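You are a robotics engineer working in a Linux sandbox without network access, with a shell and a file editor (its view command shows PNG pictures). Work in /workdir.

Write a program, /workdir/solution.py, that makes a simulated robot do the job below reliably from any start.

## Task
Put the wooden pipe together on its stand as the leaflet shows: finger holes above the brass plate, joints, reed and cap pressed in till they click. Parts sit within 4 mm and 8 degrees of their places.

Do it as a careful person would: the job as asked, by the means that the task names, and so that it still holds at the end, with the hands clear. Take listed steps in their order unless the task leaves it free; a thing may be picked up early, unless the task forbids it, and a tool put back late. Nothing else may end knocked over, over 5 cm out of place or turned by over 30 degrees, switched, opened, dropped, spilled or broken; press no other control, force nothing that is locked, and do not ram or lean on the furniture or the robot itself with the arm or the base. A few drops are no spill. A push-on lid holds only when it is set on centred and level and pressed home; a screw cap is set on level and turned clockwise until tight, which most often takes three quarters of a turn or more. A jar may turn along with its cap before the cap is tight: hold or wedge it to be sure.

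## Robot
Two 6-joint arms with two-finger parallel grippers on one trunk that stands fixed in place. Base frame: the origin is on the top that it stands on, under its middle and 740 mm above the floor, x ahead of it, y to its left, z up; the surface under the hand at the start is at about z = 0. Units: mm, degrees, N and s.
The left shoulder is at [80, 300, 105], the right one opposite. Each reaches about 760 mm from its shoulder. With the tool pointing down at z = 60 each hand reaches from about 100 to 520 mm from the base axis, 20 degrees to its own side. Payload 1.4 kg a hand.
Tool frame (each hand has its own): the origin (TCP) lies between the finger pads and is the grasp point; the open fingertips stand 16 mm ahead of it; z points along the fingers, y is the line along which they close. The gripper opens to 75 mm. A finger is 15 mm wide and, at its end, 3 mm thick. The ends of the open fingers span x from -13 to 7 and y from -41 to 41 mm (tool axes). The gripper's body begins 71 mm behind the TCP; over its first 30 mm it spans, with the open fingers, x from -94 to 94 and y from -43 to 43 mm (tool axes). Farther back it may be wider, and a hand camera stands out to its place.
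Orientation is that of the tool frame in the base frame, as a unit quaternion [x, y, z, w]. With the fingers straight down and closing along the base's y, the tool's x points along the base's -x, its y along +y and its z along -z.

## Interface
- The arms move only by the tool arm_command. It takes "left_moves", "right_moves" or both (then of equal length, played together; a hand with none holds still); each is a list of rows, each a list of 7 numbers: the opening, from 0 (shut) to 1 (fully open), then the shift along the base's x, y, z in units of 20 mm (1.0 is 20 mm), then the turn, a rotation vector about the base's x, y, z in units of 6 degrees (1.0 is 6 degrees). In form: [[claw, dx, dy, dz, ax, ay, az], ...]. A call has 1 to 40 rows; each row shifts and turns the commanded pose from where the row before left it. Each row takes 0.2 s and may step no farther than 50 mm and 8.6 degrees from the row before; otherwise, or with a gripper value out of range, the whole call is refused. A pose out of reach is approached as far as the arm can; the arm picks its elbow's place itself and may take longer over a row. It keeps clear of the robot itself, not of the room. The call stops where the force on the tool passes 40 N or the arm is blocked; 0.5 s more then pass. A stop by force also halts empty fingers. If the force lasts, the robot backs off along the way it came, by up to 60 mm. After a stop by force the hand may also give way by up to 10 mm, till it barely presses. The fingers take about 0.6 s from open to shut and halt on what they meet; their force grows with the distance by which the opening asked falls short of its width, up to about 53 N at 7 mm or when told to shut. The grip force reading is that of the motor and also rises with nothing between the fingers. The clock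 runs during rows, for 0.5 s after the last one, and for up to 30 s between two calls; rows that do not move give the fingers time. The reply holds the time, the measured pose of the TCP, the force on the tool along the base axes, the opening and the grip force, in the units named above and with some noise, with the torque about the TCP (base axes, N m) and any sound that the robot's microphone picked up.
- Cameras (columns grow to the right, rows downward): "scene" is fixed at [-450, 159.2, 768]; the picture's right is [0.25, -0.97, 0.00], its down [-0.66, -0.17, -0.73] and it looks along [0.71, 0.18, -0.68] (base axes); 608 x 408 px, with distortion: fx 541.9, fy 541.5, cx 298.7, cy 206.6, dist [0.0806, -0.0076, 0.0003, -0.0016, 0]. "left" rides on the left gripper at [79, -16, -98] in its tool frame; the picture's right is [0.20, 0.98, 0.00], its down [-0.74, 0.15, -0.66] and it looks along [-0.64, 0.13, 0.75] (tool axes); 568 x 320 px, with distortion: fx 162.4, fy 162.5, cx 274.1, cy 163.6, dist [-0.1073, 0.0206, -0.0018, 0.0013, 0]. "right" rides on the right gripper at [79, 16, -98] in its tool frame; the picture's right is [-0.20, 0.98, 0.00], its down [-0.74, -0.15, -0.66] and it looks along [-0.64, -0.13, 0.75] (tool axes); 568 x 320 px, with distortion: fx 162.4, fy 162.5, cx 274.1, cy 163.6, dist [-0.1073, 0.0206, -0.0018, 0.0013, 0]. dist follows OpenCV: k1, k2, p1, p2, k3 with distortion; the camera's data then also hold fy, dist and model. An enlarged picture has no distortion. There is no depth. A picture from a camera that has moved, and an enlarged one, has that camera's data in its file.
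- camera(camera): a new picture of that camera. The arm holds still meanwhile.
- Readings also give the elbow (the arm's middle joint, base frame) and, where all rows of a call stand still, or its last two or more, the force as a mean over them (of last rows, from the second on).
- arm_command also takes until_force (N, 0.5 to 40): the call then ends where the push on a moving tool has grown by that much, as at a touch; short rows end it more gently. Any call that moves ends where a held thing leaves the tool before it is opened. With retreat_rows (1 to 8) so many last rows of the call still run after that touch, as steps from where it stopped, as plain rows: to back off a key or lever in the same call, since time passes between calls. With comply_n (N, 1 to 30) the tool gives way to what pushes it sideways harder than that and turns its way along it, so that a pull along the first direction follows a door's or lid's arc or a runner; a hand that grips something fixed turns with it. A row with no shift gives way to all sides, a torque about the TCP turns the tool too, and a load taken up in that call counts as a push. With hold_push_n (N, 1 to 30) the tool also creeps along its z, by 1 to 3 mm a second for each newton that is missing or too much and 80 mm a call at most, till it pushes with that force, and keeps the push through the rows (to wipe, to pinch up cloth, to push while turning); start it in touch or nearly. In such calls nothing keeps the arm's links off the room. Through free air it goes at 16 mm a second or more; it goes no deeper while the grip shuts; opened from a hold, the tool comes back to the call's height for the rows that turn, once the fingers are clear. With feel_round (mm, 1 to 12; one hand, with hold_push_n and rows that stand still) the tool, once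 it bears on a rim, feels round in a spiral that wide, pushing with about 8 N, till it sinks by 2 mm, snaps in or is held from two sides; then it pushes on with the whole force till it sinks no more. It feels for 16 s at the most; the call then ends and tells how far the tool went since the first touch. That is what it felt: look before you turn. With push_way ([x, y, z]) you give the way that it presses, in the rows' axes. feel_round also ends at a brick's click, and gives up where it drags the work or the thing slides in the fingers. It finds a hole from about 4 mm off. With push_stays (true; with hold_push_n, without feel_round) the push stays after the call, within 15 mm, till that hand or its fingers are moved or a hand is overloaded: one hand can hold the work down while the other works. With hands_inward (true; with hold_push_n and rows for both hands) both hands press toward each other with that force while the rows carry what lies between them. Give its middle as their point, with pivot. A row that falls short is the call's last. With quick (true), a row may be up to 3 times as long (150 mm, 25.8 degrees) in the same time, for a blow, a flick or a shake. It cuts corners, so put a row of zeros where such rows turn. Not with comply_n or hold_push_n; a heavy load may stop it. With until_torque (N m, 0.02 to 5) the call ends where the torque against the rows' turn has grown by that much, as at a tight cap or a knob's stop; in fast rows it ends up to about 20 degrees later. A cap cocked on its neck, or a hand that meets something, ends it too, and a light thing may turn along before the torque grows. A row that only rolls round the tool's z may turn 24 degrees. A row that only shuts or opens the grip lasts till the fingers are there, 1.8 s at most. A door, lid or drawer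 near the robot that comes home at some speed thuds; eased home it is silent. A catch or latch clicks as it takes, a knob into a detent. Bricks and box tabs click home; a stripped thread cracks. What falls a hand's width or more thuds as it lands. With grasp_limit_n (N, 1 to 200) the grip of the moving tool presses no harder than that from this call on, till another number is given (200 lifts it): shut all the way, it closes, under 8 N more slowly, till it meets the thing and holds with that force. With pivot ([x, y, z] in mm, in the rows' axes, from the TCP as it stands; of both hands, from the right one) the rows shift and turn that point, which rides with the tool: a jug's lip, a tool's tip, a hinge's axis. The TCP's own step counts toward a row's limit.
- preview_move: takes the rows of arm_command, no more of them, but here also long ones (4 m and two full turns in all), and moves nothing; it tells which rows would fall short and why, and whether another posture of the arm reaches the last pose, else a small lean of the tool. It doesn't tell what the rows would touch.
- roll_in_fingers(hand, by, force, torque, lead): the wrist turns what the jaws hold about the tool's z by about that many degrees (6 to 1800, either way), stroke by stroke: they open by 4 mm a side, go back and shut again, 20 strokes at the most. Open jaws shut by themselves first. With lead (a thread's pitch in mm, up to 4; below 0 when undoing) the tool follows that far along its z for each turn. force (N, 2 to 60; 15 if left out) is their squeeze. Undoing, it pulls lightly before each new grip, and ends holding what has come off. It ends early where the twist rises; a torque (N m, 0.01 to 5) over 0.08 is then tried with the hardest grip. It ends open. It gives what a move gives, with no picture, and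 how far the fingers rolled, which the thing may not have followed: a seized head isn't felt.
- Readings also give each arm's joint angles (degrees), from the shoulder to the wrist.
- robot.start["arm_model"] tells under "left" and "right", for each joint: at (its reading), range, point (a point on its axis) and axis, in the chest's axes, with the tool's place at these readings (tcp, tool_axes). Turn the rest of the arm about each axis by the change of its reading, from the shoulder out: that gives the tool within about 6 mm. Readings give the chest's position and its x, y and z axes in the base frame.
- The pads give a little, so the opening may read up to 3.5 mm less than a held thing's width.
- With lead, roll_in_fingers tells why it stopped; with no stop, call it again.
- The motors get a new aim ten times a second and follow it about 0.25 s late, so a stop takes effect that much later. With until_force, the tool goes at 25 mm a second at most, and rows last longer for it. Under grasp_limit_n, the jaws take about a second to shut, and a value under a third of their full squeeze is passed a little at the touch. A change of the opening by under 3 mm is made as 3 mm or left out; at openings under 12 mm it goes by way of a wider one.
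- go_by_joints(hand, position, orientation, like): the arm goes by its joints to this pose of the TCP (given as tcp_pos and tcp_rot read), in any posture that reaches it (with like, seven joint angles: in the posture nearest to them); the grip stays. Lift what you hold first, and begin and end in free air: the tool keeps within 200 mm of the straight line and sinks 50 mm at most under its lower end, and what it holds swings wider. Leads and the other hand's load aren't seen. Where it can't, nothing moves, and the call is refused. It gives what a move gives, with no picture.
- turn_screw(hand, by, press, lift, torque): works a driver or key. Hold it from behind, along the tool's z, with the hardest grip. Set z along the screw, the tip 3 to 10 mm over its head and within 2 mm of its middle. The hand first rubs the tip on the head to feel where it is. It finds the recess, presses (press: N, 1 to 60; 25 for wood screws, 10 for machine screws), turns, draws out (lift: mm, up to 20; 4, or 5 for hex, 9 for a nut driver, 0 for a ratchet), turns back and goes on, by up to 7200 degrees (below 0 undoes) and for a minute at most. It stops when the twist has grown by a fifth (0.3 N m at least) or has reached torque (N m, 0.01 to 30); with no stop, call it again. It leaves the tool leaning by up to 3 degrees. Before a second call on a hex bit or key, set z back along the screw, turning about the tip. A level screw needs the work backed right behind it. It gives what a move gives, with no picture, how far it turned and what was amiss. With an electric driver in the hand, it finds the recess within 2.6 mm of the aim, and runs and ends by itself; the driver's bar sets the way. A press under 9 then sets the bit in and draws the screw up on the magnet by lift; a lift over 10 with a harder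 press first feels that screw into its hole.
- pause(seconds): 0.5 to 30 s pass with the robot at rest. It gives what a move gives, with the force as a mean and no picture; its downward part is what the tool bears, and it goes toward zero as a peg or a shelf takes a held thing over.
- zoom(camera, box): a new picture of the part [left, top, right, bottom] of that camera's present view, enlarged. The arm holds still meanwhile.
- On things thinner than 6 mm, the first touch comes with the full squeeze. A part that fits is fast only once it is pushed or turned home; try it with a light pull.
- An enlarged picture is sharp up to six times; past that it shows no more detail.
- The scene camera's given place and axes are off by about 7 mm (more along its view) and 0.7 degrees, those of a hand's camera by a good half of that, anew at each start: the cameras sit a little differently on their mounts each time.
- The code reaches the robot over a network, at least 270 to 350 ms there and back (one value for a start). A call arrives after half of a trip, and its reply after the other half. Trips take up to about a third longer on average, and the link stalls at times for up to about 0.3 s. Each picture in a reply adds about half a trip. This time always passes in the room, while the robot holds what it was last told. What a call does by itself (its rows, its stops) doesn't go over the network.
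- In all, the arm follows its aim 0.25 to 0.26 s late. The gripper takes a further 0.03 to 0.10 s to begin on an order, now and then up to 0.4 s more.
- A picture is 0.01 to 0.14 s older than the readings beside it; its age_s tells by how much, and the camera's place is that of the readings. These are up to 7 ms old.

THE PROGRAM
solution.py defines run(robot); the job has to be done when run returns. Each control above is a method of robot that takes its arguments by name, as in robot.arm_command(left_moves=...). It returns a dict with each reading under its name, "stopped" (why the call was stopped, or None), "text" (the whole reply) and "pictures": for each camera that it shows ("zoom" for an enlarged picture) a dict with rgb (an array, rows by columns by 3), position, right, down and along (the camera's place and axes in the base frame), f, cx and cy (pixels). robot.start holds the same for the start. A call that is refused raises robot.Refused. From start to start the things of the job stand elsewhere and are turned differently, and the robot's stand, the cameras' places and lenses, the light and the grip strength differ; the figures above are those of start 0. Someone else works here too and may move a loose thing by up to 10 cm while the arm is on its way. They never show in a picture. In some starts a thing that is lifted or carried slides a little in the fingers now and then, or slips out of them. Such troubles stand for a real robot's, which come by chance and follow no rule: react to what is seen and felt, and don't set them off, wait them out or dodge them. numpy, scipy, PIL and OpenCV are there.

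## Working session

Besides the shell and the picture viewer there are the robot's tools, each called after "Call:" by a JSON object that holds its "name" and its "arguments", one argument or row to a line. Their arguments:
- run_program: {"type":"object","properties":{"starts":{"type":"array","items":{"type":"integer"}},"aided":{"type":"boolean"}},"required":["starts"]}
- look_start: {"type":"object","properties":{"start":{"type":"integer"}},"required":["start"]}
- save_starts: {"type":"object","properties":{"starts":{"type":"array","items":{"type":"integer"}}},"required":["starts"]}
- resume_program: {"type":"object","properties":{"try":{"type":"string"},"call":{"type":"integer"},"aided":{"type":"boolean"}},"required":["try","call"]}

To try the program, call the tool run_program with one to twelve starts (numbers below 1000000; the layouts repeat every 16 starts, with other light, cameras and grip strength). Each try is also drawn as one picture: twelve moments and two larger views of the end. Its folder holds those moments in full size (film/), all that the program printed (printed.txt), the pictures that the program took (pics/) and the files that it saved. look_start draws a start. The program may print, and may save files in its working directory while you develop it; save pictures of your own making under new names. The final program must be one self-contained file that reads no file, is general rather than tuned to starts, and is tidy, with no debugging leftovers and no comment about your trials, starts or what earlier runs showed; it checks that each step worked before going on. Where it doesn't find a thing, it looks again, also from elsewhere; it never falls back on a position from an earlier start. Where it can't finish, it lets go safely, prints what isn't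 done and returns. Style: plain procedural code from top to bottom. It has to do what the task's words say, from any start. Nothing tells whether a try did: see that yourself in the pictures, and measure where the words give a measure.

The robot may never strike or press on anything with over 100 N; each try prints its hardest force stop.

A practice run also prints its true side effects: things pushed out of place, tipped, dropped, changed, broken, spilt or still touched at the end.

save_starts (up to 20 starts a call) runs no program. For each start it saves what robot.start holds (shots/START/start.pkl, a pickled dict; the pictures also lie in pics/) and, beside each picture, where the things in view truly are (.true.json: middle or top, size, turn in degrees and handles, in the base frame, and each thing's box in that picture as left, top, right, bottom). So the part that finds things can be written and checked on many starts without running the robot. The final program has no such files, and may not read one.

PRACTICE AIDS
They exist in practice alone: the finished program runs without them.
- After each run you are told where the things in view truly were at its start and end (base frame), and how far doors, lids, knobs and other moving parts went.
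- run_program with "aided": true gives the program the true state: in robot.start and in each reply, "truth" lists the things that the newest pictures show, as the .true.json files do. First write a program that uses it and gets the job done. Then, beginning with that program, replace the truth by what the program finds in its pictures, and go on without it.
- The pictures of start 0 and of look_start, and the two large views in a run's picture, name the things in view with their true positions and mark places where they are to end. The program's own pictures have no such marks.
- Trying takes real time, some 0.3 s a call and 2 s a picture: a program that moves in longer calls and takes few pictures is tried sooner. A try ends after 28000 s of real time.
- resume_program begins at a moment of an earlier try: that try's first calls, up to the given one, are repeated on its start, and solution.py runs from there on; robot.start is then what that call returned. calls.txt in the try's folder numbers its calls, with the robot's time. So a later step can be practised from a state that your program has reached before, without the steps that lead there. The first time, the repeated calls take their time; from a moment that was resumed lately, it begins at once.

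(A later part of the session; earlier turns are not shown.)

View /workdir/tmp/m.png

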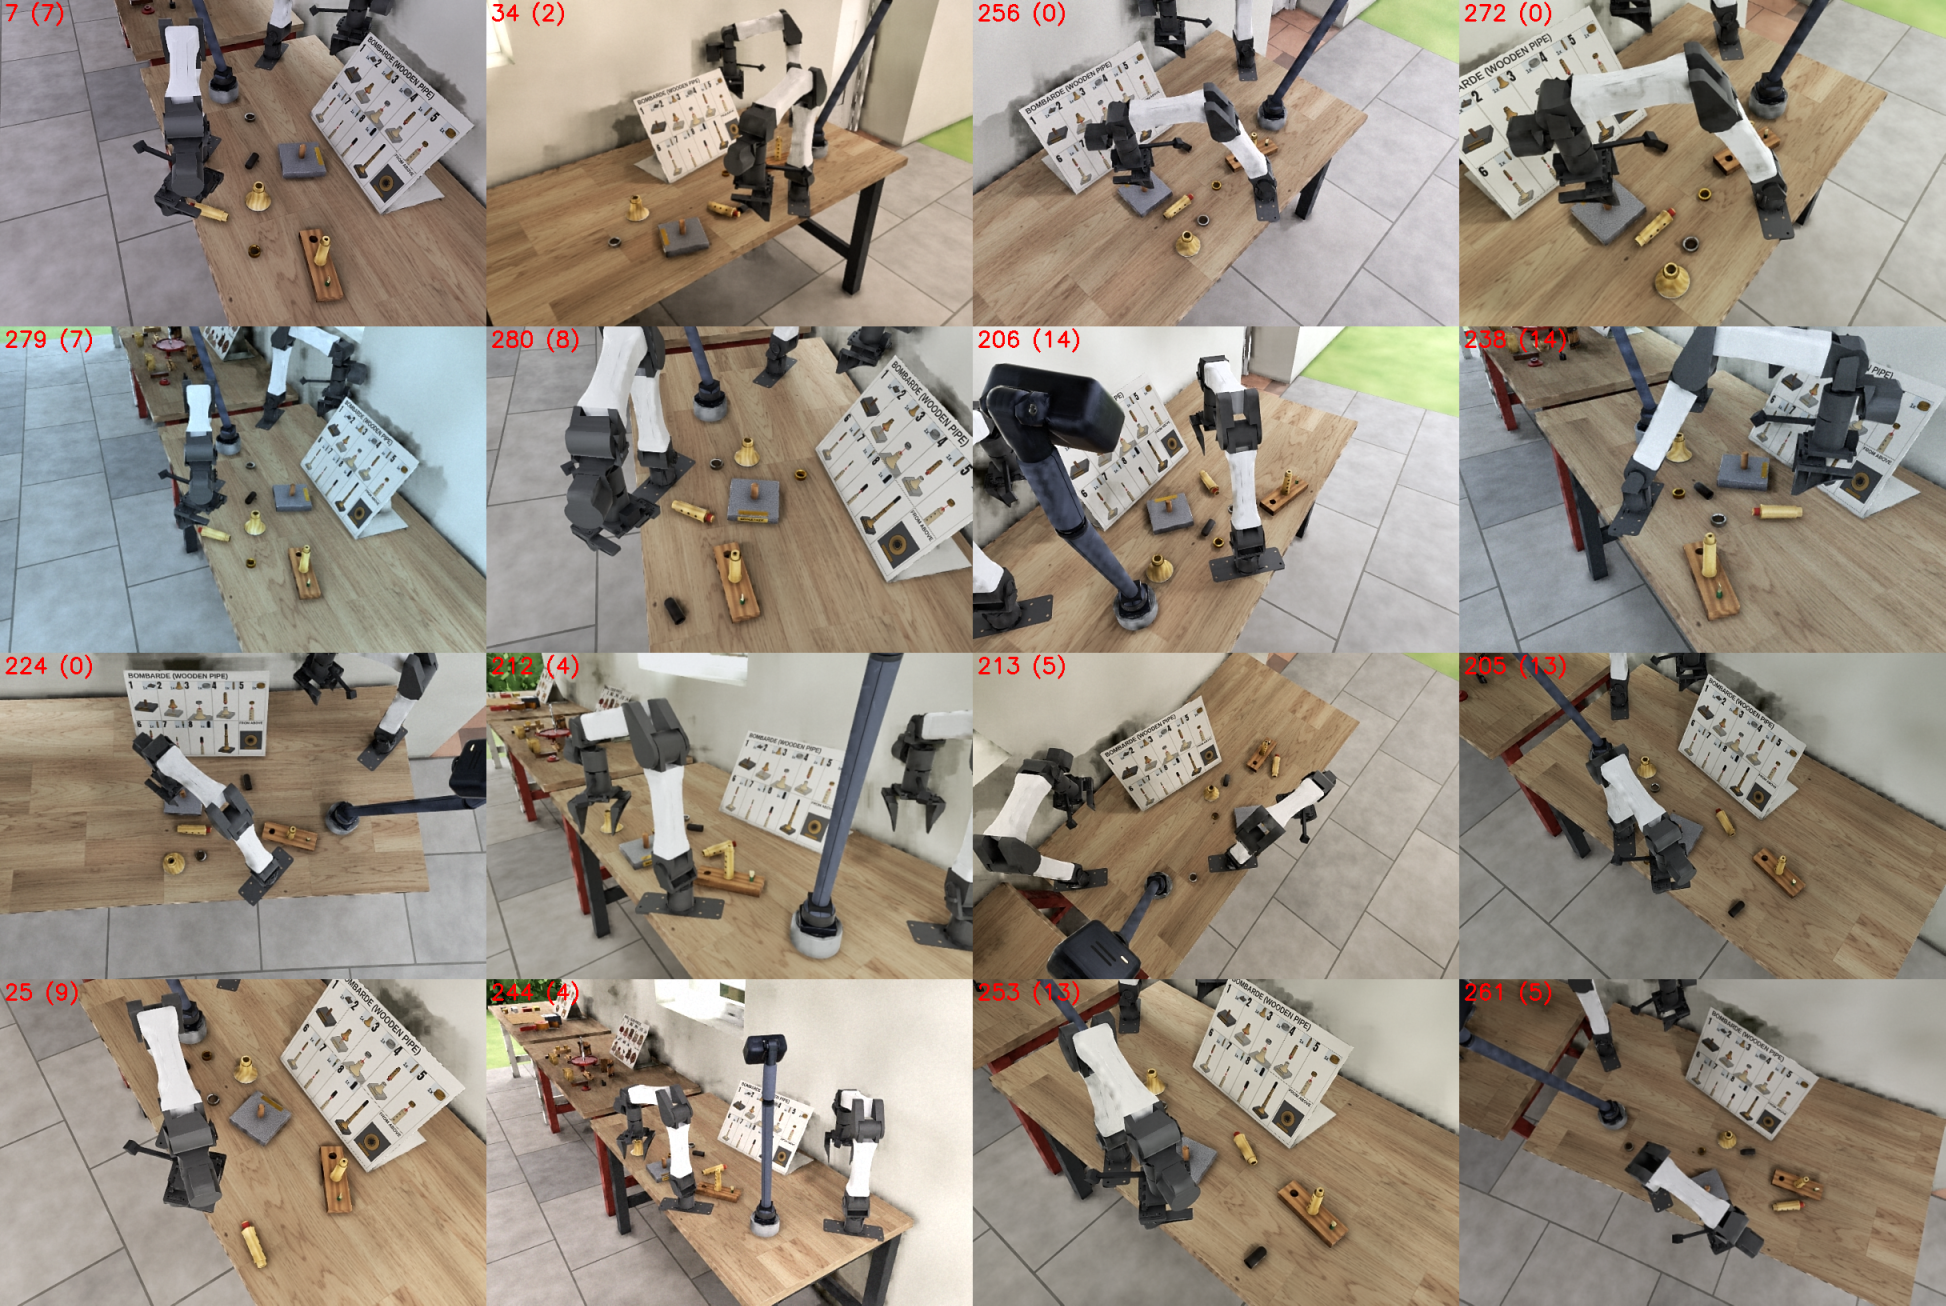

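```bash
cd /workdir && wc -l src/*.py && cat src/a_head.py src/b_shapes.py src/c_arm.py
```

```text
  102 src/a_head.py
  156 src/b_shapes.py
  128 src/c_arm.py
   88 src/d_outline.py
  150 src/e_picture.py
   84 src/f_estimate.py
  101 src/g_find.py
  107 src/h_paths.py
  130 src/i_moves.py
  168 src/j_look.py
  129 src/k_close.py
  153 src/l_grasp.py
  364 src/m_fit.py
   81 src/z_run.py
 1941 total
"""Put the wooden pipe together on its stand.

The things are found by their colours and outlines. Every outline that is seen
also refines a model of how the arm and the cameras differ from their readings,
and all moves are planned in that corrected frame (z = 0 is the table).
Units: mm, degrees, N. Poses are 4 x 4 matrices; most helpers take stacks of them.
"""
from types import SimpleNamespace

import cv2
import numpy as np
from scipy.sparse.csgraph import dijkstra
from scipy.spatial import ConvexHull
from scipy.spatial.transform import Rotation

X, Y, Z = 0, 1, 2
UP = np.array([0.0, 0.0, 1.0])


# ---------------------------------------------------------------- geometry

def unit(v):
    return v / np.maximum(np.linalg.norm(v, axis=-1, keepdims=True), 1e-9)


def flip(matrix):
    return np.swapaxes(matrix, -1, -2)


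def wrap(angle, period=360):
    return (angle + period / 2) % period - period / 2


def bearing(v):
    return np.degrees(np.arctan2(v[..., 1], v[..., 0]))


def pose(rotation, place):
    place = np.asarray(place, float)
    out = np.zeros(np.broadcast_shapes(rotation.shape[:-2], place.shape[:-1]) + (4, 4))
    out[..., :3, :3], out[..., :3, 3], out[..., 3, 3] = rotation, place, 1
    return out


def shift(x, y, z):
    return pose(np.eye(3), np.stack(np.broadcast_arrays(x, y, z), -1))


def turn(axis, angle):
    c, s = np.cos(np.radians(angle)), np.sin(np.radians(angle))
    i, j = (axis + 1) % 3, (axis + 2) % 3
    out = np.zeros(np.shape(angle) + (4, 4)) + np.eye(4)
    out[..., i, i], out[..., i, j], out[..., j, i], out[..., j, j] = c, -s, s, c
    return out


def inverse(T):
    back = flip(T[..., :3, :3])
    return pose(back, -(back @ T[..., :3, 3:])[..., 0])


def carry(T, points):
    """Points of the frame T in its parent frame."""
    return np.asarray(points, float) @ flip(T[..., :3, :3]) + T[..., None, :3, 3]


def moved(T, twist):
    """T shifted by twist[:3] and turned about its own origin by twist[3:]."""
    twist = np.asarray(twist, float)
    spin = Rotation.from_rotvec(twist[..., 3:], degrees=True).as_matrix()
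    return pose(spin @ T[..., :3, :3], T[..., :3, 3] + twist[..., :3])


def gap(T, start):
    """The twist that moves start to T."""
    spin = Rotation.from_matrix(T[..., :3, :3] @ flip(start[..., :3, :3])).as_rotvec(degrees=True)
    return np.concatenate([T[..., :3, 3] - start[..., :3, 3], spin], -1)


def lever(offset):
    """Maps a twist about a point to the same twist about that point plus offset."""
    out = np.zeros(offset.shape[:-1] + (6, 6)) + np.eye(6)
    out[..., :3, 3:] = np.radians(flip(np.cross(np.eye(3), offset[..., None, :])))
    return out


def axes_of(T):
    """Maps a twist in the axes of T to its parent's axes."""
    out = np.zeros(T.shape[:-2] + (6, 6))
    out[..., :3, :3] = out[..., 3:, 3:] = T[..., :3, :3]
    return out


def grid(*values):
    return [a.ravel() for a in np.meshgrid(*values, indexing="ij")]


def ring(radius, height, count=12):
    angle = np.arange(count) * 2 * np.pi / count
    return np.c_[radius * np.cos(angle), radius * np.sin(angle), np.full(count, height)]


# ---------------------------------------------------------------- the things

def lathe(*profile):
    """A turned solid, from its (radius, height) profile, walked anticlockwise."""
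    profile = np.array(profile, float)
    walls = ConvexHull(np.r_[profile, profile * [-1, 1]]).equations
    return {"profile": profile, "walls": walls[walls[:, 0] > -1e-6]}


def block(corners):
    """A convex solid. A ridge holds its two ends and the planes that meet in it."""
    hull = ConvexHull(np.array(corners, float))
    planes = hull.equations
    ridges = [np.r_[hull.points[np.delete(face, k)].ravel(), planes[i], planes[j]]
              for i, face in enumerate(hull.simplices) for k, j in enumerate(hull.neighbors[i])
              if j > i and planes[i, :3] @ planes[j, :3] < 0.9999]
    return {"planes": np.unique(planes.round(6), axis=0), "ridges": np.array(ridges)}


def mirrored(*corners):
    return [(i * x, j * y, z) for x, y, z in corners for i in (1, -1) for j in (1, -1)]


def slab(x, y, height, bevel):
    levels = [(bevel, bevel, 0), (0, bevel, bevel), (bevel, 0, bevel)]
    levels += [(u, v, height - h) for u, v, h in levels]
    return block(mirrored(*[(x - u, y - v, h) for u, v, h in levels]))


def mark(*corners):
    """The border of a patch on a top face."""
    return {"border": np.array(corners + corners[:1], float)}


def stem(low, high, count=5):
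    return np.linspace([0, 0, low], [0, 0, high], count)


def patch(xs, ys, zs):
    return np.column_stack(grid(xs, ys, zs))


def lying(middle, height, tilt=90):
    return shift(0, 0, height) @ turn(Y, tilt) @ shift(0, 0, -middle)


def frame_of(x, y, z):
    return np.array([(x * i, y * j, z) for i in (-1, -0.5, 0, 0.5, 1) for j in (-1, -0.5, 0, 0.5, 1)
                     if max(abs(i), abs(j)) == 1])


def shape(solids, paint, halo, rests):
    """paint: points that show a colour from any side; halo: points just outside;
    rests: the ways it can stand or lie over the origin."""
    corners = np.concatenate([
        np.concatenate([ring(r, h, 6) for r, h in solid["profile"] if r > 0]) if "profile" in solid
        else np.linspace(solid["ridges"][:, :3], solid["ridges"][:, 3:6], 5).reshape(-1, 3)
        for solid in solids if "border" not in solid])
    middle = (corners.min(0) + corners.max(0)) / 2
    return SimpleNamespace(solids=solids, paint=paint, halo=halo, rests=rests, corners=corners, middle=middle,
                           size=np.linalg.norm(corners - middle, axis=1).max(), height=corners[:, 2].max(),
                           turned=all("profile" in solid for solid in solids))


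def sleeve(radius, *heights):
    return np.concatenate([ring(radius, h, 6) for h in heights])


def on_board(us, vs, out=0):
    """Points of the leaflet's sloping board, across it and up it."""
    return carry(shift(0, -94.5, 0) @ turn(X, 60), patch(us, vs, out))


# Mean and spread of brightness, redness and yellowness, against the table's.
COLOURS = {
    "table": ((-0.1, 0, 0), (0.3, 0.04, 0.045)), "white": ((0.28, -0.14, -0.18), (0.25, 0.05, 0.06)),
    "stone": ((0, -0.16, -0.25), (0.25, 0.05, 0.06)), "brass": ((-0.4, 0.09, 0.62), (0.55, 0.13, 0.27)),
    "cherry": ((-0.05, 0.12, 0.15), (0.25, 0.05, 0.06)), "boxwood": ((-0.05, 0.02, 0.29), (0.45, 0.08, 0.13)),
    "steel": ((-0.2, -0.11, -0.13), (0.55, 0.06, 0.08)), "red": ((-0.6, 0.8, 0.1), (0.5, 0.3, 0.2)),
    "green": ((-1.1, -0.45, 0.22), (0.5, 0.25, 0.15)), "cane": ((0.15, -0.05, 0.05), (0.3, 0.05, 0.07)),
    "black": ((-1.2, -0.1, -0.17), (0.45, 0.07, 0.1))}
STANDING = np.eye(4)
SHAPES = {
    "leaflet": shape(
        [block(np.r_[on_board([-211, 211], [0, 299]), on_board([-211, 211], [3, 299], -1.5)])],
        [("white", on_board([-195, -120, -40, 40, 120, 195], [12, 130, 255]))],
        np.r_[patch([-180, -90, 0, 90, 180], [-116], 0), on_board([-232, 232], [15, 50])], [STANDING]),
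    "stand": shape(
        [slab(60, 60, 22, 1.9), lathe((0, 22), (8.2, 22), (8.2, 67), (6.2, 69), (0, 69)),
         mark((-35, -57, 22.5), (35, -57, 22.5), (35, -44, 22.5), (-35, -44, 22.5))],
        [("stone", np.r_[patch([-48, 48], [-48, 0, 48], 22), patch([-24, 24], [-24, 24, 48], 22)]),
         ("brass", patch([-22, 0, 22], [-50.5], 22))],
        frame_of(76, 76, 11), [STANDING]),
    "rack": shape(
        [slab(85, 28, 24, 1)],
        [("cherry", patch([-78, -32, 32, 78], [-18, 0, 18], 24))],
        np.r_[frame_of(100, 45, 12), patch([-98, 98], [-12, 12], 24)], [STANDING]),
    "bell": shape(
        [lathe((0, 0), (35.1, 0), (35.1, 2.3), (29.1, 8.9), (22.8, 15.4), (17.4, 26.1), (16.5, 36.3), (16.5, 45.7),
               (16.7, 52), (13.2, 52), (13.2, 64), (10.3, 64), (10.3, 40), (0, 40))],
        [("boxwood", np.r_[ring(22, 8, 6), stem(15, 40, 3)])], np.r_[ring(45, 4), ring(27, 45, 6)],
        [STANDING, lying(32, 23.1, 109.5)]),
    "wide ferrule": shape(
        [lathe((14.15, 0), (17, 0), (17, 11.8), (14.15, 11.8))],
        [("steel", np.r_[ring(15.5, 11, 8), ring(15.5, 5, 8)])], ring(25, 6), [STANDING]),
    "thick joint": shape(
        [lathe((0, 0), (6.25, 0), (8.7, 2.9), (8.7, 17.4), (16, 17.4), (16, 20.8), (14.4, 26.4), (12.95, 86.5),
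               (13.55, 95), (10.55, 95), (10.55, 107), (8.2, 107), (8.2, 80), (0, 80))],
        [("boxwood", stem(30, 98, 7)), ("red", stem(7, 9, 1))], sleeve(22, 20, 55, 90),
        [lying(53.5, 15, 91), STANDING]),
    "narrow ferrule": shape(
        [lathe((11.6, 0), (14.5, 0), (14.5, 11.8), (11.6, 11.8))],
        [("brass", np.r_[ring(13, 11, 8), ring(13, 5, 8)])], ring(22, 6), [STANDING]),
    "slim joint": shape(
        [lathe((0, 0), (4.5, 0), (6.7, 2.9), (6.7, 17.4), (13.5, 17.4), (13.5, 20.8), (12.2, 25.8), (11, 86.3),
               (11.7, 95), (8, 95), (8, 107), (4, 107), (4, 90), (0, 90))],
        [("boxwood", stem(30, 98, 7))], sleeve(20, 40, 65, 90), [shift(0, 0, 7), lying(53.5, 12.7, 91)]),
    "reed": shape(
        [lathe((0, 0), (2.6, 0), (2.6, 13), (4.75, 13), (4.75, 22.2), (3.2, 26), (0, 26)),
         block(mirrored((3.8, 0, 26), (0, 2.8, 26), (5.6, 0, 33.8), (0, 1.6, 33.8), (5.9, 0, 43), (0, 0.6, 43)))],
        [("green", stem(17, 21, 2)), ("cane", stem(34, 38, 1))], sleeve(13, 20, 36),
        [shift(0, 0, 11), lying(21.5, 4.8) @ turn(Z, 90)]),
    "cap": shape(
        [lathe((0, 45), (8.4, 45), (8.4, 1.1), (9.3, 0), (12.05, 0), (11.9, 47.5), (8.55, 53), (0, 53))],
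        [("black", stem(8, 45))], np.r_[sleeve(20, 10, 43), stem(-14, 67, 2)], [lying(26.5, 12), STANDING]),
}
RACKED = ("slim joint", "reed")
# Turns after which a thing has nearly the same outline.
TWINS = {"stand": turn(Z, np.arange(0, 360, 90)), "reed": turn(Z, np.arange(0, 180, 30)),
         "cap": np.array([STANDING, shift(0, 0, 53) @ turn(X, 180)])}
# Radius and height of each finger hole. They face a joint's -y, as the plate does the stand's.
HOLES = {"thick joint": [(13.85, 40), (13.35, 60), (12.85, 79)],
         "slim joint": [(11.4, 34), (11.1, 50), (10.8, 66), (10.5, 81)]}


def step(on, seat, entry, clicks):
    """A part goes on another: it meets it at the height entry and is home at seat."""
    return SimpleNamespace(on=on, seat=seat, entry=entry, clicks=clicks)


def hold(width, heights, pinch=(-2, 5), squeeze=60, lowest=0):
    """The fingers take a thing at one of the heights, where it has that width, with their point pinch (x, z).
    Where their tips would get under the height lowest, they take it a little higher."""
    return SimpleNamespace(width=width, heights=heights, pinch=pinch, squeeze=squeeze, lowest=lowest)


STEPS = {
    "bell": step("stand", 24, 69, False), "wide ferrule": step("bell", 52, 64, False),
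    "thick joint": step("bell", 46.6, 64, True), "narrow ferrule": step("thick joint", 95, 107, False),
    "slim joint": step("thick joint", 89.6, 107, True), "reed": step("slim joint", 94, 107, True),
    "cap": step("slim joint", 95, 137, True)}
HOLDS = {
    "stand": hold(16.4, [54]), "bell": hold(33, [42]), "wide ferrule": hold(34, [8], (1, 11.5), 30, 2.5),
    "thick joint": hold(27, [42, 56, 70, 82]), "narrow ferrule": hold(29, [8], (1, 11.5), 30, 2.5),
    "slim joint": hold(23, [42, 58, 74], (-2, 7)), "reed": hold(9.5, [21], (1, 12.5), 60, 16.5),
    "cap": hold(24, [24, 34], (-2, 8))}
# ---------------------------------------------------------------- the arm

# Joints: yaw, shoulder, elbow, wrist pitch, wrist swing, roll.
LINKS = [((0, 0, 0), Z), ((20, 0, 0), Y), ((0, 0, 264), Y), ((-60, 0, 245), Y), ((-0.7, 0, 73.7), X), ((0, 0, 0), Z)]
HAND = (44.5, 0, 166.6)
LOW = np.array([-148, -88, 2, -88, -88, -118])
HIGH = np.array([148, 118, 175, 88, 88, 118])
# Degrees per N m by which a joint trails its aim, and by which it bends unseen by the readings.
GIVE = np.array([0.19, 0.19, 0.155, 5.2, 5.2, 5.2])
FLEX = np.array([0.05, 0.05, 0.105, 0.22, 0.5, 0.5])

# What is calibrated, with what to expect of it: joint offsets (6), shoulder gain and
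# sag of three joints (4), then twists of the arm's base, the hand camera and the scene camera.
ERRORS, ERROR_SPREAD = np.array([
    (0, 0.7), (0.3, 0.6), (-0.9, 0.9), (0, 3), (0, 2), (0, 2.6), (0.45, 0.25), (0.18, 0.1), (0.17, 0.12), (0.58, 0.15),
    (0, 10), (0, 4), (-2.5, 3.5), (-0.2, 0.35), (-0.75, 0.4), (0, 0.05),
    *[(0, 3.5)] * 3, *[(0, 0.35)] * 3, *[(0, 7)] * 3, *[(0, 0.6)] * 3]).T
BENDS, BASE, MOUNT, SCENE = slice(0, 10), slice(10, 16), slice(16, 22), slice(22, 28)


def frames(joints, base):
    """The frames of the six links and of the tool."""
    out = [base]
    for j, (offset, axis) in enumerate(LINKS):
        out.append(out[-1] @ shift(*offset) @ turn(axis, joints[..., j]))
    return np.stack(out[1:] + [out[-1] @ shift(*HAND)], -3)


def solve_joints(tool, base):
    """Joint angles that give a tool pose; nan where it is too far away."""
    wrist = inverse(base) @ tool @ inverse(shift(*HAND))
    yaw = bearing(wrist[..., :3, 3])
    wrist = shift(-20, 0, 0) @ turn(Z, -yaw) @ wrist
    pitch = np.degrees(np.arctan2(wrist[..., 0, 2], wrist[..., 2, 2])) % 360
    swing = -np.degrees(np.arcsin(np.clip(wrist[..., 1, 2], -1, 1)))
    roll = bearing((turn(X, -swing) @ turn(Y, -pitch) @ wrist)[..., 0])
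    reach = wrist[..., :3, 3] - turn(Y, pitch)[..., :3, :3] @ LINKS[4][0]
    upper, fore = LINKS[2][0][2], np.hypot(60, 245)
    cosine = ((reach ** 2).sum(-1) - upper ** 2 - fore ** 2) / (2 * upper * fore)
    bend = np.arccos(np.where(np.abs(cosine) < 1, cosine, np.nan))
    shoulder = np.degrees(np.arctan2(reach[..., 0], reach[..., 2])
                          - np.arctan2(fore * np.sin(bend), upper + fore * np.cos(bend)))
    elbow = np.degrees(bend + np.arctan2(60, 245))
    return np.stack([yaw, shoulder, elbow, pitch - shoulder - elbow, swing, roll], -1)


def leeway(joints):
    """Degrees to the nearest joint limit."""
    return np.nan_to_num(np.minimum(joints - LOW, HIGH - joints).min(-1), nan=-99)


def wrist_radius(joints):
    """The wrist's distance from the arm's upright axis. Near that axis the readings are poor."""
    return np.linalg.norm(frames(joints, np.eye(4))[..., 4, :2, 3], axis=-1)


def joint_twists(chain, point):
    """How a degree of each joint moves the hand about a point (one column for each joint)."""
    axes = np.stack([chain[..., j, :3, axis] for j, (_, axis) in enumerate(LINKS)], -2)
    arms = point[..., None, :] - chain[..., :6, :3, 3]
    return flip(np.concatenate([np.radians(np.cross(axes, arms)), axes], -1))


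def bend_terms(joints):
    """Maps the calibration's first ten values to the error of each joint."""
    chain = frames(joints, np.eye(4))
    elbow, wrist, swing = (chain[..., j, :3, 3] for j in (2, 3, 4))
    weights = [(1.0, (elbow + wrist) / 2), (0.45, (wrist + swing) / 2), (0.9, swing + 50 * chain[..., 5, :3, 2])]
    terms = np.zeros(joints.shape + (10,)) + np.eye(6, 10)
    terms[..., 1, 6] = np.radians(joints[..., 1] + 10)
    for k, j in enumerate((2, 3, 4)):
        moment = sum(np.cross(at - chain[..., j, :3, 3], -mass * UP) for mass, at in weights[k:])
        terms[..., j, 7 + k] = (moment * chain[..., j, :3, LINKS[j][1]]).sum(-1) / 100
    return terms


def true_frames(w, joints):
    return frames(joints + bend_terms(joints) @ w.errors[BENDS], moved(w.base, w.errors[BASE]))


def true_tool(w, joints):
    return true_frames(w, joints)[..., -1, :, :]


def joints_for(w, tool):
    """The joint readings at which the tool truly has this pose."""
    true = joints = solve_joints(tool, moved(w.base, w.errors[BASE]))
    for _ in range(2):
        joints = true - bend_terms(joints) @ w.errors[BENDS]
    return joints


def aim(azimuth, tilt):
    """The tool leaning from straight down toward an azimuth, with the fingers closing level."""
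    return turn(Z, azimuth) @ turn(Y, 180 - tilt)


def beads(start, end, count):
    return np.linspace(start, end, count)


# The robot as balls (x, y, z, radius): one finger when shut, the gripper, and the links.
FINGER = np.concatenate([beads((7 - r, r, z, r), (x + r, r, z, r), count) for x, z, r, count in (
    (-9, 13.5, 2.5, 3), (-12, 8, 3, 3), (-17, 1, 4, 3), (-23, -8, 5.5, 3), (-33, -19, 7.5, 3),
    (-46, -32, 10.5, 3), (-66, -45, 14, 3), (-96, -62, 18, 4))])
GRIPPER = np.r_[
    np.c_[patch([-80, -46, -12], [-24, 24], -90), np.full(6, 22)],
    beads((-44.5, 0, -110, 34), (-44.5, 0, -170, 38), 3), beads((0, 0, -120, 8), (60, 0, -108, 8), 5)]
FOREARM = np.r_[beads((0, 0, 0, 48), (-60, 0, 60, 40), 2), beads((-60, 0, 105, 32), (-60, 0, 245, 38), 4)]
UPPER_ARM = beads((0, 0, 0, 45), (0, 0, 220, 38), 6)
WRIST = np.array([(0, 0, 35, 38), (0, 0, 74, 42), (-35, 0, 74, 40)])


def placed(T, balls):
    centres = carry(T, balls[:, :3])
    return np.concatenate([centres, np.broadcast_to(balls[:, 3:], centres.shape[:-1] + (1,))], -1)


def finger_balls(opening):
    finger = FINGER + [0, opening / 2, 0, 0]
    return np.r_[finger, finger * [1, -1, 1, 1]]


def body_balls(w, chain):
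    """Gripper, camera, wrist, forearm and upper arm."""
    gripper = np.r_[GRIPPER, [[*w.mount[:3, 3] + [6, 0, -7], 21]]]
    parts = ((6, gripper), (3, WRIST), (2, FOREARM), (1, UPPER_ARM))
    return np.concatenate([placed(chain[..., j, :, :], balls) for j, balls in parts], -2)
```

```bash
cd /workdir && cat src/d_outline.py src/e_picture.py src/f_estimate.py
```

```text
# ---------------------------------------------------------------- outlines

def behind_lathe(profile, points, eye):
    ray = eye - points
    length = np.linalg.norm(ray, axis=1, keepdims=True)
    ray = ray / length
    (r, h), (dr, dh) = profile.T, (np.roll(profile, -1, 0) - profile).T
    dh = np.where(np.abs(dh) < 1e-3, 1e-3, dh)
    start, rate = (points[:, 2:] - h) / dh, ray[:, 2:] / dh
    radius, growth = r + dr * start, dr * rate
    a = (ray[:, :2] ** 2).sum(1, keepdims=True) - growth ** 2
    b = (ray[:, :2] * points[:, :2]).sum(1, keepdims=True) - radius * growth
    square = b * b - a * ((points[:, :2] ** 2).sum(1, keepdims=True) - radius ** 2)
    t = (np.multiply.outer([1, -1], np.sqrt(np.abs(square))) - b) / np.where(np.abs(a) < 1e-12, 1e-12, a)
    return ((square > 0) & (t > 1.5) & (t < length) & (np.abs(start + rate * t - 0.5) <= 0.5)).any((0, 2))


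def behind_block(planes, points, eye):
    rate = unit(eye - points) @ planes[:, :3].T
    t = -(points @ planes[:, :3].T + planes[:, 3]) / np.where(np.abs(rate) < 1e-9, 1e-9, rate)
    enter, leave = np.where(rate < 0, t, -1e9).max(1), np.where(rate >= 0, t, 1e9).min(1)
    return (leave > np.maximum(enter, 0) + 0.7) & (enter < np.linalg.norm(eye - points, axis=1))


def behind_solids(solids, points, eye):
    hidden = np.zeros(len(points), bool)
    for solid in solids:
        if "profile" in solid:
            hidden |= behind_lathe(solid["profile"], points, eye)
        elif "planes" in solid:
            hidden |= behind_block(solid["planes"], points, eye)
    return hidden


def behind_balls(balls, points, eye):
    """For each point and ball, whether the ball hides the point."""
    offset, ray = balls[:, :3] - eye, points - eye
    along = np.clip(ray @ offset.T / (ray ** 2).sum(1, keepdims=True), 0, 1)
    return ((along[..., None] * ray[:, None] - offset) ** 2).sum(2) < balls[:, 3] ** 2


def dotted(starts, ends, step):
    """Points along straight lines, with their directions."""
    counts = np.maximum(1, (np.linalg.norm(ends - starts, axis=1) / step).astype(int))
    line = np.repeat(np.arange(len(counts)), counts)
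    share = (np.arange(counts.sum()) - (np.cumsum(counts) - counts)[line] + 0.5) / counts[line]
    return starts[line] + (ends - starts)[line] * share[:, None], unit(ends - starts)[line]


def lathe_edges(profile, eye, step):
    following = np.roll(profile, -1, 0)
    normals = unit(following - profile)[:, ::-1] * [1, -1]
    distance, facing = np.hypot(*eye[:2]) + 1e-6, np.arctan2(eye[1], eye[0])
    edges = []
    for (r, h), (r2, h2), normal, before in zip(profile, following, normals, np.roll(normals, 1, 0)):
        cosine = (r - normal[1] / normal[0] * (eye[2] - h)) / distance if normal[0] > 0.05 else 1
        if abs(cosine) < 1:
            angle = facing + np.arccos(cosine) * np.array([1, -1])
            out = np.c_[np.cos(angle), np.sin(angle), [0, 0]]
            edges.append(dotted(out * r + UP * h, out * r2 + UP * h2, step))
        if r > 0:
            rim = ring(r, h, max(8, int(2 * np.pi * r / step)))
            view = np.c_[rim[:, :2] @ eye[:2] / r - r, eye[2] - rim[:, 2]]
            first, second = view @ before > 0, view @ normal > 0
            convex = before[0] * normal[1] > before[1] * normal[0]
            keep = (first & second & (before @ normal < 0.75)) | ((first ^ second) & convex)
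            edges.append((rim[keep], np.cross(UP, rim[keep]) / r))
    return edges


def outline(name, eye, step):
    """Points on the edges of a thing that show from eye (in its frame), and the edges' directions."""
    edges = []
    for solid in SHAPES[name].solids:
        if "profile" in solid:
            edges += lathe_edges(solid["profile"], eye, step)
        elif "border" in solid:
            if unit(eye - solid["border"][0])[2] > 0.2:
                edges.append(dotted(solid["border"][:-1], solid["border"][1:], step))
        else:
            ridges = solid["ridges"]
            first, second = ridges[:, 6:10] @ [*eye, 1] > 0, ridges[:, 10:] @ [*eye, 1] > 0
            sharp = (ridges[:, 6:9] * ridges[:, 10:13]).sum(1) < 0.5
            ridges = ridges[(first ^ second) | (first & second & sharp)]
            edges.append(dotted(ridges[:, :3], ridges[:, 3:6], step))
    points, directions = (np.concatenate(part) for part in zip(*edges))
    shown = ~behind_solids(SHAPES[name].solids, points, eye)
    return points[shown], directions[shown]
# ---------------------------------------------------------------- pictures

TONES = np.array([[1 / 3, 1 / 3, 1 / 3], [1.2, -1.2, 0], [0.6, 0.6, -1.2]], np.float32)


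def given_pose(raw):
    axes = np.array([raw["right"], raw["down"], raw["along"]]).T
    return pose(Rotation.from_matrix(axes).as_matrix(), raw["position"])


def read_picture(w, raw, by_hand):
    """An undistorted picture with its edge maps and the posture it was taken in."""
    joints = solve_joints(given_pose(raw) @ inverse(w.mount), w.base) if by_hand else w.joints
    tones = cv2.GaussianBlur(25 * np.sqrt(raw["rgb"].astype(np.float32) + 10) @ TONES.T, (0, 0), 0.8)
    dx, dy = cv2.Sobel(tones, -1, 1, 0) / 8, cv2.Sobel(tones, -1, 0, 1) / 8
    grain = np.dstack([(dx * dx - dy * dy).sum(2), (2 * dx * dy).sum(2)])
    grain /= np.linalg.norm(grain, axis=2, keepdims=True) + 40
    return SimpleNamespace(rgb=raw["rgb"], tones=tones, grain=cv2.GaussianBlur(grain, (0, 0), 1.2), focal=raw["f"],
                           centre=np.array([raw["cx"], raw["cy"]]), by_hand=by_hand, joints=joints,
                           opening=w.opening, colours=None)


def camera_of(w, joints, by_hand=True):
    by_hand = np.asarray(by_hand)[..., None, None]
    return np.where(by_hand, true_tool(w, joints) @ moved(w.mount, w.errors[MOUNT]), moved(w.scene, w.errors[SCENE]))


def pixels(pic, points):
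    """Where points of the camera's frame show."""
    return points[..., :2] / np.maximum(points[..., 2:], 1e-3) * pic.focal + pic.centre


def within(pic, uv, border=3):
    return ((uv > border) & (uv < np.array(pic.rgb.shape[1::-1]) - 1 - border)).all(-1)


def sample(image, uv):
    flat = np.clip(uv, -1e4, 1e4).reshape(-1, 2).astype(np.float32)
    rows = np.resize(flat, (len(flat) // 1024 + 1, 1024, 2))
    values = cv2.remap(image, rows, None, cv2.INTER_LINEAR).reshape(rows.shape[0] * 1024, -1)
    return values[:len(flat)].reshape(uv.shape[:-1] + image.shape[2:])


def in_sight(w, name, points, eye, joints, opening):
    """Which points of a thing are hidden neither by the robot nor by other things."""
    balls = robot_balls(w, joints, opening)
    hidden = behind_balls(balls[np.linalg.norm(balls[:, :3] - eye, axis=1) > balls[:, 3] + 15], points, eye).any(1)
    for other in w.things:
        T, form = place_of(w, other), SHAPES[other]
        if other != name and behind_balls(np.c_[carry(T, [form.middle]), form.size], points, eye).any():
            hidden |= behind_solids(form.solids, carry(inverse(T), points), carry(inverse(T), [eye])[0])
    return ~hidden


def robot_balls(w, joints, opening):
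    chain = true_frames(w, joints)
    return np.r_[placed(chain[-1], finger_balls(opening)), body_balls(w, chain), w.idle] + [0, 0, 0, 1.5]


def shown_edges(w, pic, name, seen):
    """The outline of a thing whose pose in the camera's frame is seen, and the share of it that shows."""
    camera = camera_of(w, pic.joints, pic.by_hand)
    step = max(3 * np.linalg.norm(seen[:3, 3]) / pic.focal, SHAPES[name].size / 30)
    points, directions = outline(name, inverse(seen)[:3, 3], step)
    keep = within(pic, pixels(pic, carry(seen, points)))
    keep[keep] = in_sight(w, name, carry(camera @ seen, points[keep]), camera[:3, 3], pic.joints, pic.opening)
    return points[keep], directions[keep], keep.sum() / max(len(keep), 1)


def edges_in_picture(pic, seen, points, directions):
    """Pixels and normals of edge points."""
    uv = pixels(pic, carry(seen, points))
    return uv, unit(pixels(pic, carry(seen, points + 0.05 * directions)) - uv)[..., ::-1] * [1, -1]


def grain_match(pic, uv, normals):
    """How well the picture's edges run along an outline."""
    doubled = np.stack([normals[..., 0] ** 2 - normals[..., 1] ** 2, 2 * normals.prod(-1)], -1)
    return (sample(pic.grain, uv) * doubled).sum(-1).mean(-1)


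def nearest_edges(pic, uv, normals, reach):
    """The offset along each normal to the likeliest edge, and a weight for it."""
    steps = np.arange(-reach - 2, reach + 3)
    line = uv[:, None] + normals[:, None] * steps[:, None]
    aside = normals[:, None, ::-1] * [1.5, -1.5]
    tones = sample(pic.tones, np.array([line - aside, line, line + aside])).mean(0)
    slope = np.linalg.norm(tones[:, 2:] - tones[:, :-2], axis=2) / 2
    here, steps = slope[:, 1:-1], steps[2:-2]
    merit = (here >= slope[:, :-2]) * (here >= slope[:, 2:]) * here / (here + 12) * np.exp(-(steps / reach) ** 2)
    best, row = merit.argmax(1), np.arange(len(uv))
    a, b, c = (slope[row, best + k] for k in range(3))
    offsets = steps[best] + np.clip(0.5 * (a - c) / np.minimum(a - 2 * b + c, -1e-6), -0.5, 0.5)
    return offsets, (merit[row, best] > 0) * within(pic, uv) * b * b / (b * b + 16)


def slide(pic, seen, uv, normals, reach):
    """Swings a pose about the camera to where its outline matches best."""
    steps = np.arange(-(reach // 2), reach // 2 + 1) * 2.0
    shifts = np.column_stack(grid(steps, steps))
    every = len(uv) // 120 + 1
    merit = grain_match(pic, uv[::every] + shifts[:, None], normals[::every])
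    best = shifts[np.argmax(merit * (1 - 0.15 * (shifts ** 2).sum(1) / reach ** 2))]
    rays = unit(np.c_[(uv.mean(0) + [[0, 0], best] - pic.centre) / pic.focal, [1, 1]])
    return pose(Rotation.from_rotvec(np.cross(*rays)).as_matrix(), [0, 0, 0]) @ seen


def swim(pic, seen, spread, point):
    """By how many pixels a point of a thing may be off."""
    slopes = np.c_[np.eye(2), -point[:2] / point[2]] @ lever(point - seen[:3, 3])[:3] * pic.focal / point[2]
    return 3 * np.sqrt(np.linalg.eigvalsh(slopes @ spread @ slopes.T)[-1])


def fit_outline(w, pic, name, expected, spread, farthest=60):
    """Fits a thing's outline, from its expected pose in the camera's frame and that pose's covariance."""
    seen, form = expected, SHAPES[name]
    points, directions, share = shown_edges(w, pic, name, seen)
    if len(points) < 14:
        return None
    reach = int(min(swim(pic, seen, spread, carry(seen, points).mean(0)), farthest))
    if reach > 5:
        seen = slide(pic, seen, *edges_in_picture(pic, seen, points, directions), reach)
    prior = np.linalg.inv(spread)
    for k, reach in enumerate([8, 8, 6] * (reach > 10) + [5, 4, 3, 3, 2, 2, 2]):
        if k % 3 == 1:
            points, directions, share = shown_edges(w, pic, name, seen)
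            if len(points) < 14:
                return None
        uv, normals = edges_in_picture(pic, seen, points, directions)
        offsets, weights = nearest_edges(pic, uv, normals, reach)
        at = carry(seen, points)
        slopes = np.c_[normals, -(normals * at[:, :2]).sum(1) / at[:, 2]] * pic.focal / at[:, 2:]
        slopes = np.c_[slopes, np.radians(np.cross(at - seen[:3, 3], slopes))]
        step, pull = np.zeros(6), prior @ gap(expected, seen)
        for _ in range(3):
            trust = weights / (1 + ((offsets - slopes @ step) / (0.35 * reach)) ** 2) / reach
            information = slopes.T @ (slopes * trust[:, None])
            step = np.linalg.solve(information + prior, slopes.T @ (trust * offsets) + pull)
        before, seen = seen, moved(seen, step)
    middle, distance = at.mean(0), np.linalg.norm(at.mean(0))
    depth = unit(middle) * distance * (0.004 + 0.3 / np.linalg.norm(uv.std(0)))
    floor = np.diag([(0.1 + 0.001 * distance) ** 2] * 3 + [0.4 ** 2] * 3) * (50 if form.size > 200 else 1)
    floor[:3, :3] += np.outer(depth, depth)
    back = lever(before[:3, 3] - middle)
    information += 1e-4 * np.eye(6)
    return SimpleNamespace(
        seen=seen, about=before, offset=np.linalg.solve(information, slopes.T @ (trust * offsets)),
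        information=np.linalg.inv(np.linalg.inv(information) + back @ floor @ back.T), share=share, count=len(uv),
        score=np.mean(weights * (np.abs(offsets - slopes @ step) < 1)), grain=grain_match(pic, uv, normals),
        joints=pic.joints, by_hand=pic.by_hand)
# ---------------------------------------------------------------- where everything is

def clear_estimate(w):
    """things names each known thing's spot; faced holds those of which it is known which way they face."""
    w.errors, w.spread = ERRORS, np.diag(ERROR_SPREAD ** 2)
    w.things, w.spots, w.sightings, w.lost, w.faced = {}, [], [], {}, set()


def new_spot(name, T, slack, held=False):
    """An estimate of a thing's pose, unsure by slack; a held thing's pose is in the tool's frame."""
    arm = lever(-T[:3, :3] @ SHAPES[name].middle)
    spin = np.r_[0, 0, 0, T[:3, 2]] * SHAPES[name].turned  # an outline tells nothing of this turn
    root = arm @ (np.eye(6) - np.outer(spin, spin)) @ np.diag(slack)
    spread = root @ root.T + 0.1 * np.outer(spin, spin)
    return SimpleNamespace(pose=T, guess=T, slack=slack, spread=spread, prior=np.linalg.inv(spread), held=held,
                           coupling=np.zeros((6, len(ERRORS))), views=0)


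def note(w, name, T, slack, held=False):
    """Starts a fresh estimate of a thing's pose."""
    w.spots.append(new_spot(name, T, slack, held))
    w.things[name] = len(w.spots) - 1
    w.lost.pop(name, None)


def spot_of(w, name):
    return w.spots[w.things[name]]


def place_of(w, name):
    spot = spot_of(w, name)
    return true_tool(w, w.joints) @ spot.pose if spot.held else spot.pose


def predict(w, joints, by_hand, poses, held):
    """Poses in the camera's frame, with their slopes by the calibration and by the poses themselves."""
    chain, camera = true_frames(w, joints), camera_of(w, joints, by_hand)
    by_hand, held = (np.asarray(flag, float)[..., None, None] for flag in (by_hand, held))
    tool = chain[..., -1, :, :]
    thing = np.where(held, tool @ poses, poses)
    at = thing[..., :3, 3]
    by_arm = np.concatenate([joint_twists(chain, at) @ bend_terms(joints), lever(at - w.base[:3, 3])], -1)
    by_camera = lever(at - camera[..., :3, 3])
    slopes = [by_arm * (held - by_hand), -by_hand * by_camera @ axes_of(tool), (by_hand - 1) * by_camera]
    to_camera = flip(axes_of(camera))
    return (inverse(camera) @ thing, to_camera @ np.concatenate(slopes, -1),
            to_camera @ np.where(held, axes_of(tool), np.eye(6)))


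def expect(w, pic, spot):
    """A thing's pose in the camera's frame, and its covariance."""
    seen, by_errors, by_pose = predict(w, pic.joints, pic.by_hand, spot.pose, spot.held)
    by_errors = by_errors - by_pose @ spot.coupling
    spread = by_errors @ w.spread @ by_errors.T + by_pose @ spot.spread @ by_pose.T
    return seen, spread + np.diag([0.5] * 3 + [0.4] * 3) ** 2


def adjust(w):
    """Robust least squares over all sightings, for the calibration and all poses."""
    if not w.sightings:
        return
    index, joints, by_hand, about, offset, information = (
        np.array([getattr(s, key) for s in w.sightings])
        for key in ("spot", "joints", "by_hand", "about", "offset", "information"))
    poses, guesses, priors, held = (
        np.array([getattr(s, key) for s in w.spots]) for key in ("pose", "guess", "prior", "held"))
    count = len(ERRORS)
    for tolerance in (1000, 60, 15, 15):
        seen, by_errors, by_pose = predict(w, joints, by_hand, poses[index], held[index])
        miss = (offset - gap(seen, about))[..., None]
        slopes = np.concatenate([by_errors, by_pose, miss], -1)
        sums = np.zeros((len(poses), count + 7, count + 7))
        np.add.at(sums, index, flip(slopes) @ (information / (1 + flip(miss) @ information @ miss / tolerance)) @ slopes)
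        own = np.linalg.inv(sums[:, count:-1, count:-1] + priors)
        coupling = own @ sums[:, count:-1, :count]
        pull = sums[:, count:-1, -1:] + priors @ gap(guesses, poses)[..., None]
        shared = (sums[:, :count, :count] - sums[:, :count, count:-1] @ coupling).sum(0)
        w.spread = np.linalg.inv(shared + np.diag(ERROR_SPREAD ** -2.0))
        step = w.spread @ ((sums[:, :count, -1:] - flip(coupling) @ pull).sum(0)[:, 0]
                           + (ERRORS - w.errors) / ERROR_SPREAD ** 2)
        w.errors = w.errors + step
        poses = moved(poses, (own @ pull)[..., 0] - coupling @ step)
    for spot, *values in zip(w.spots, poses, own, coupling):
        spot.pose, spot.spread, spot.coupling = values
```

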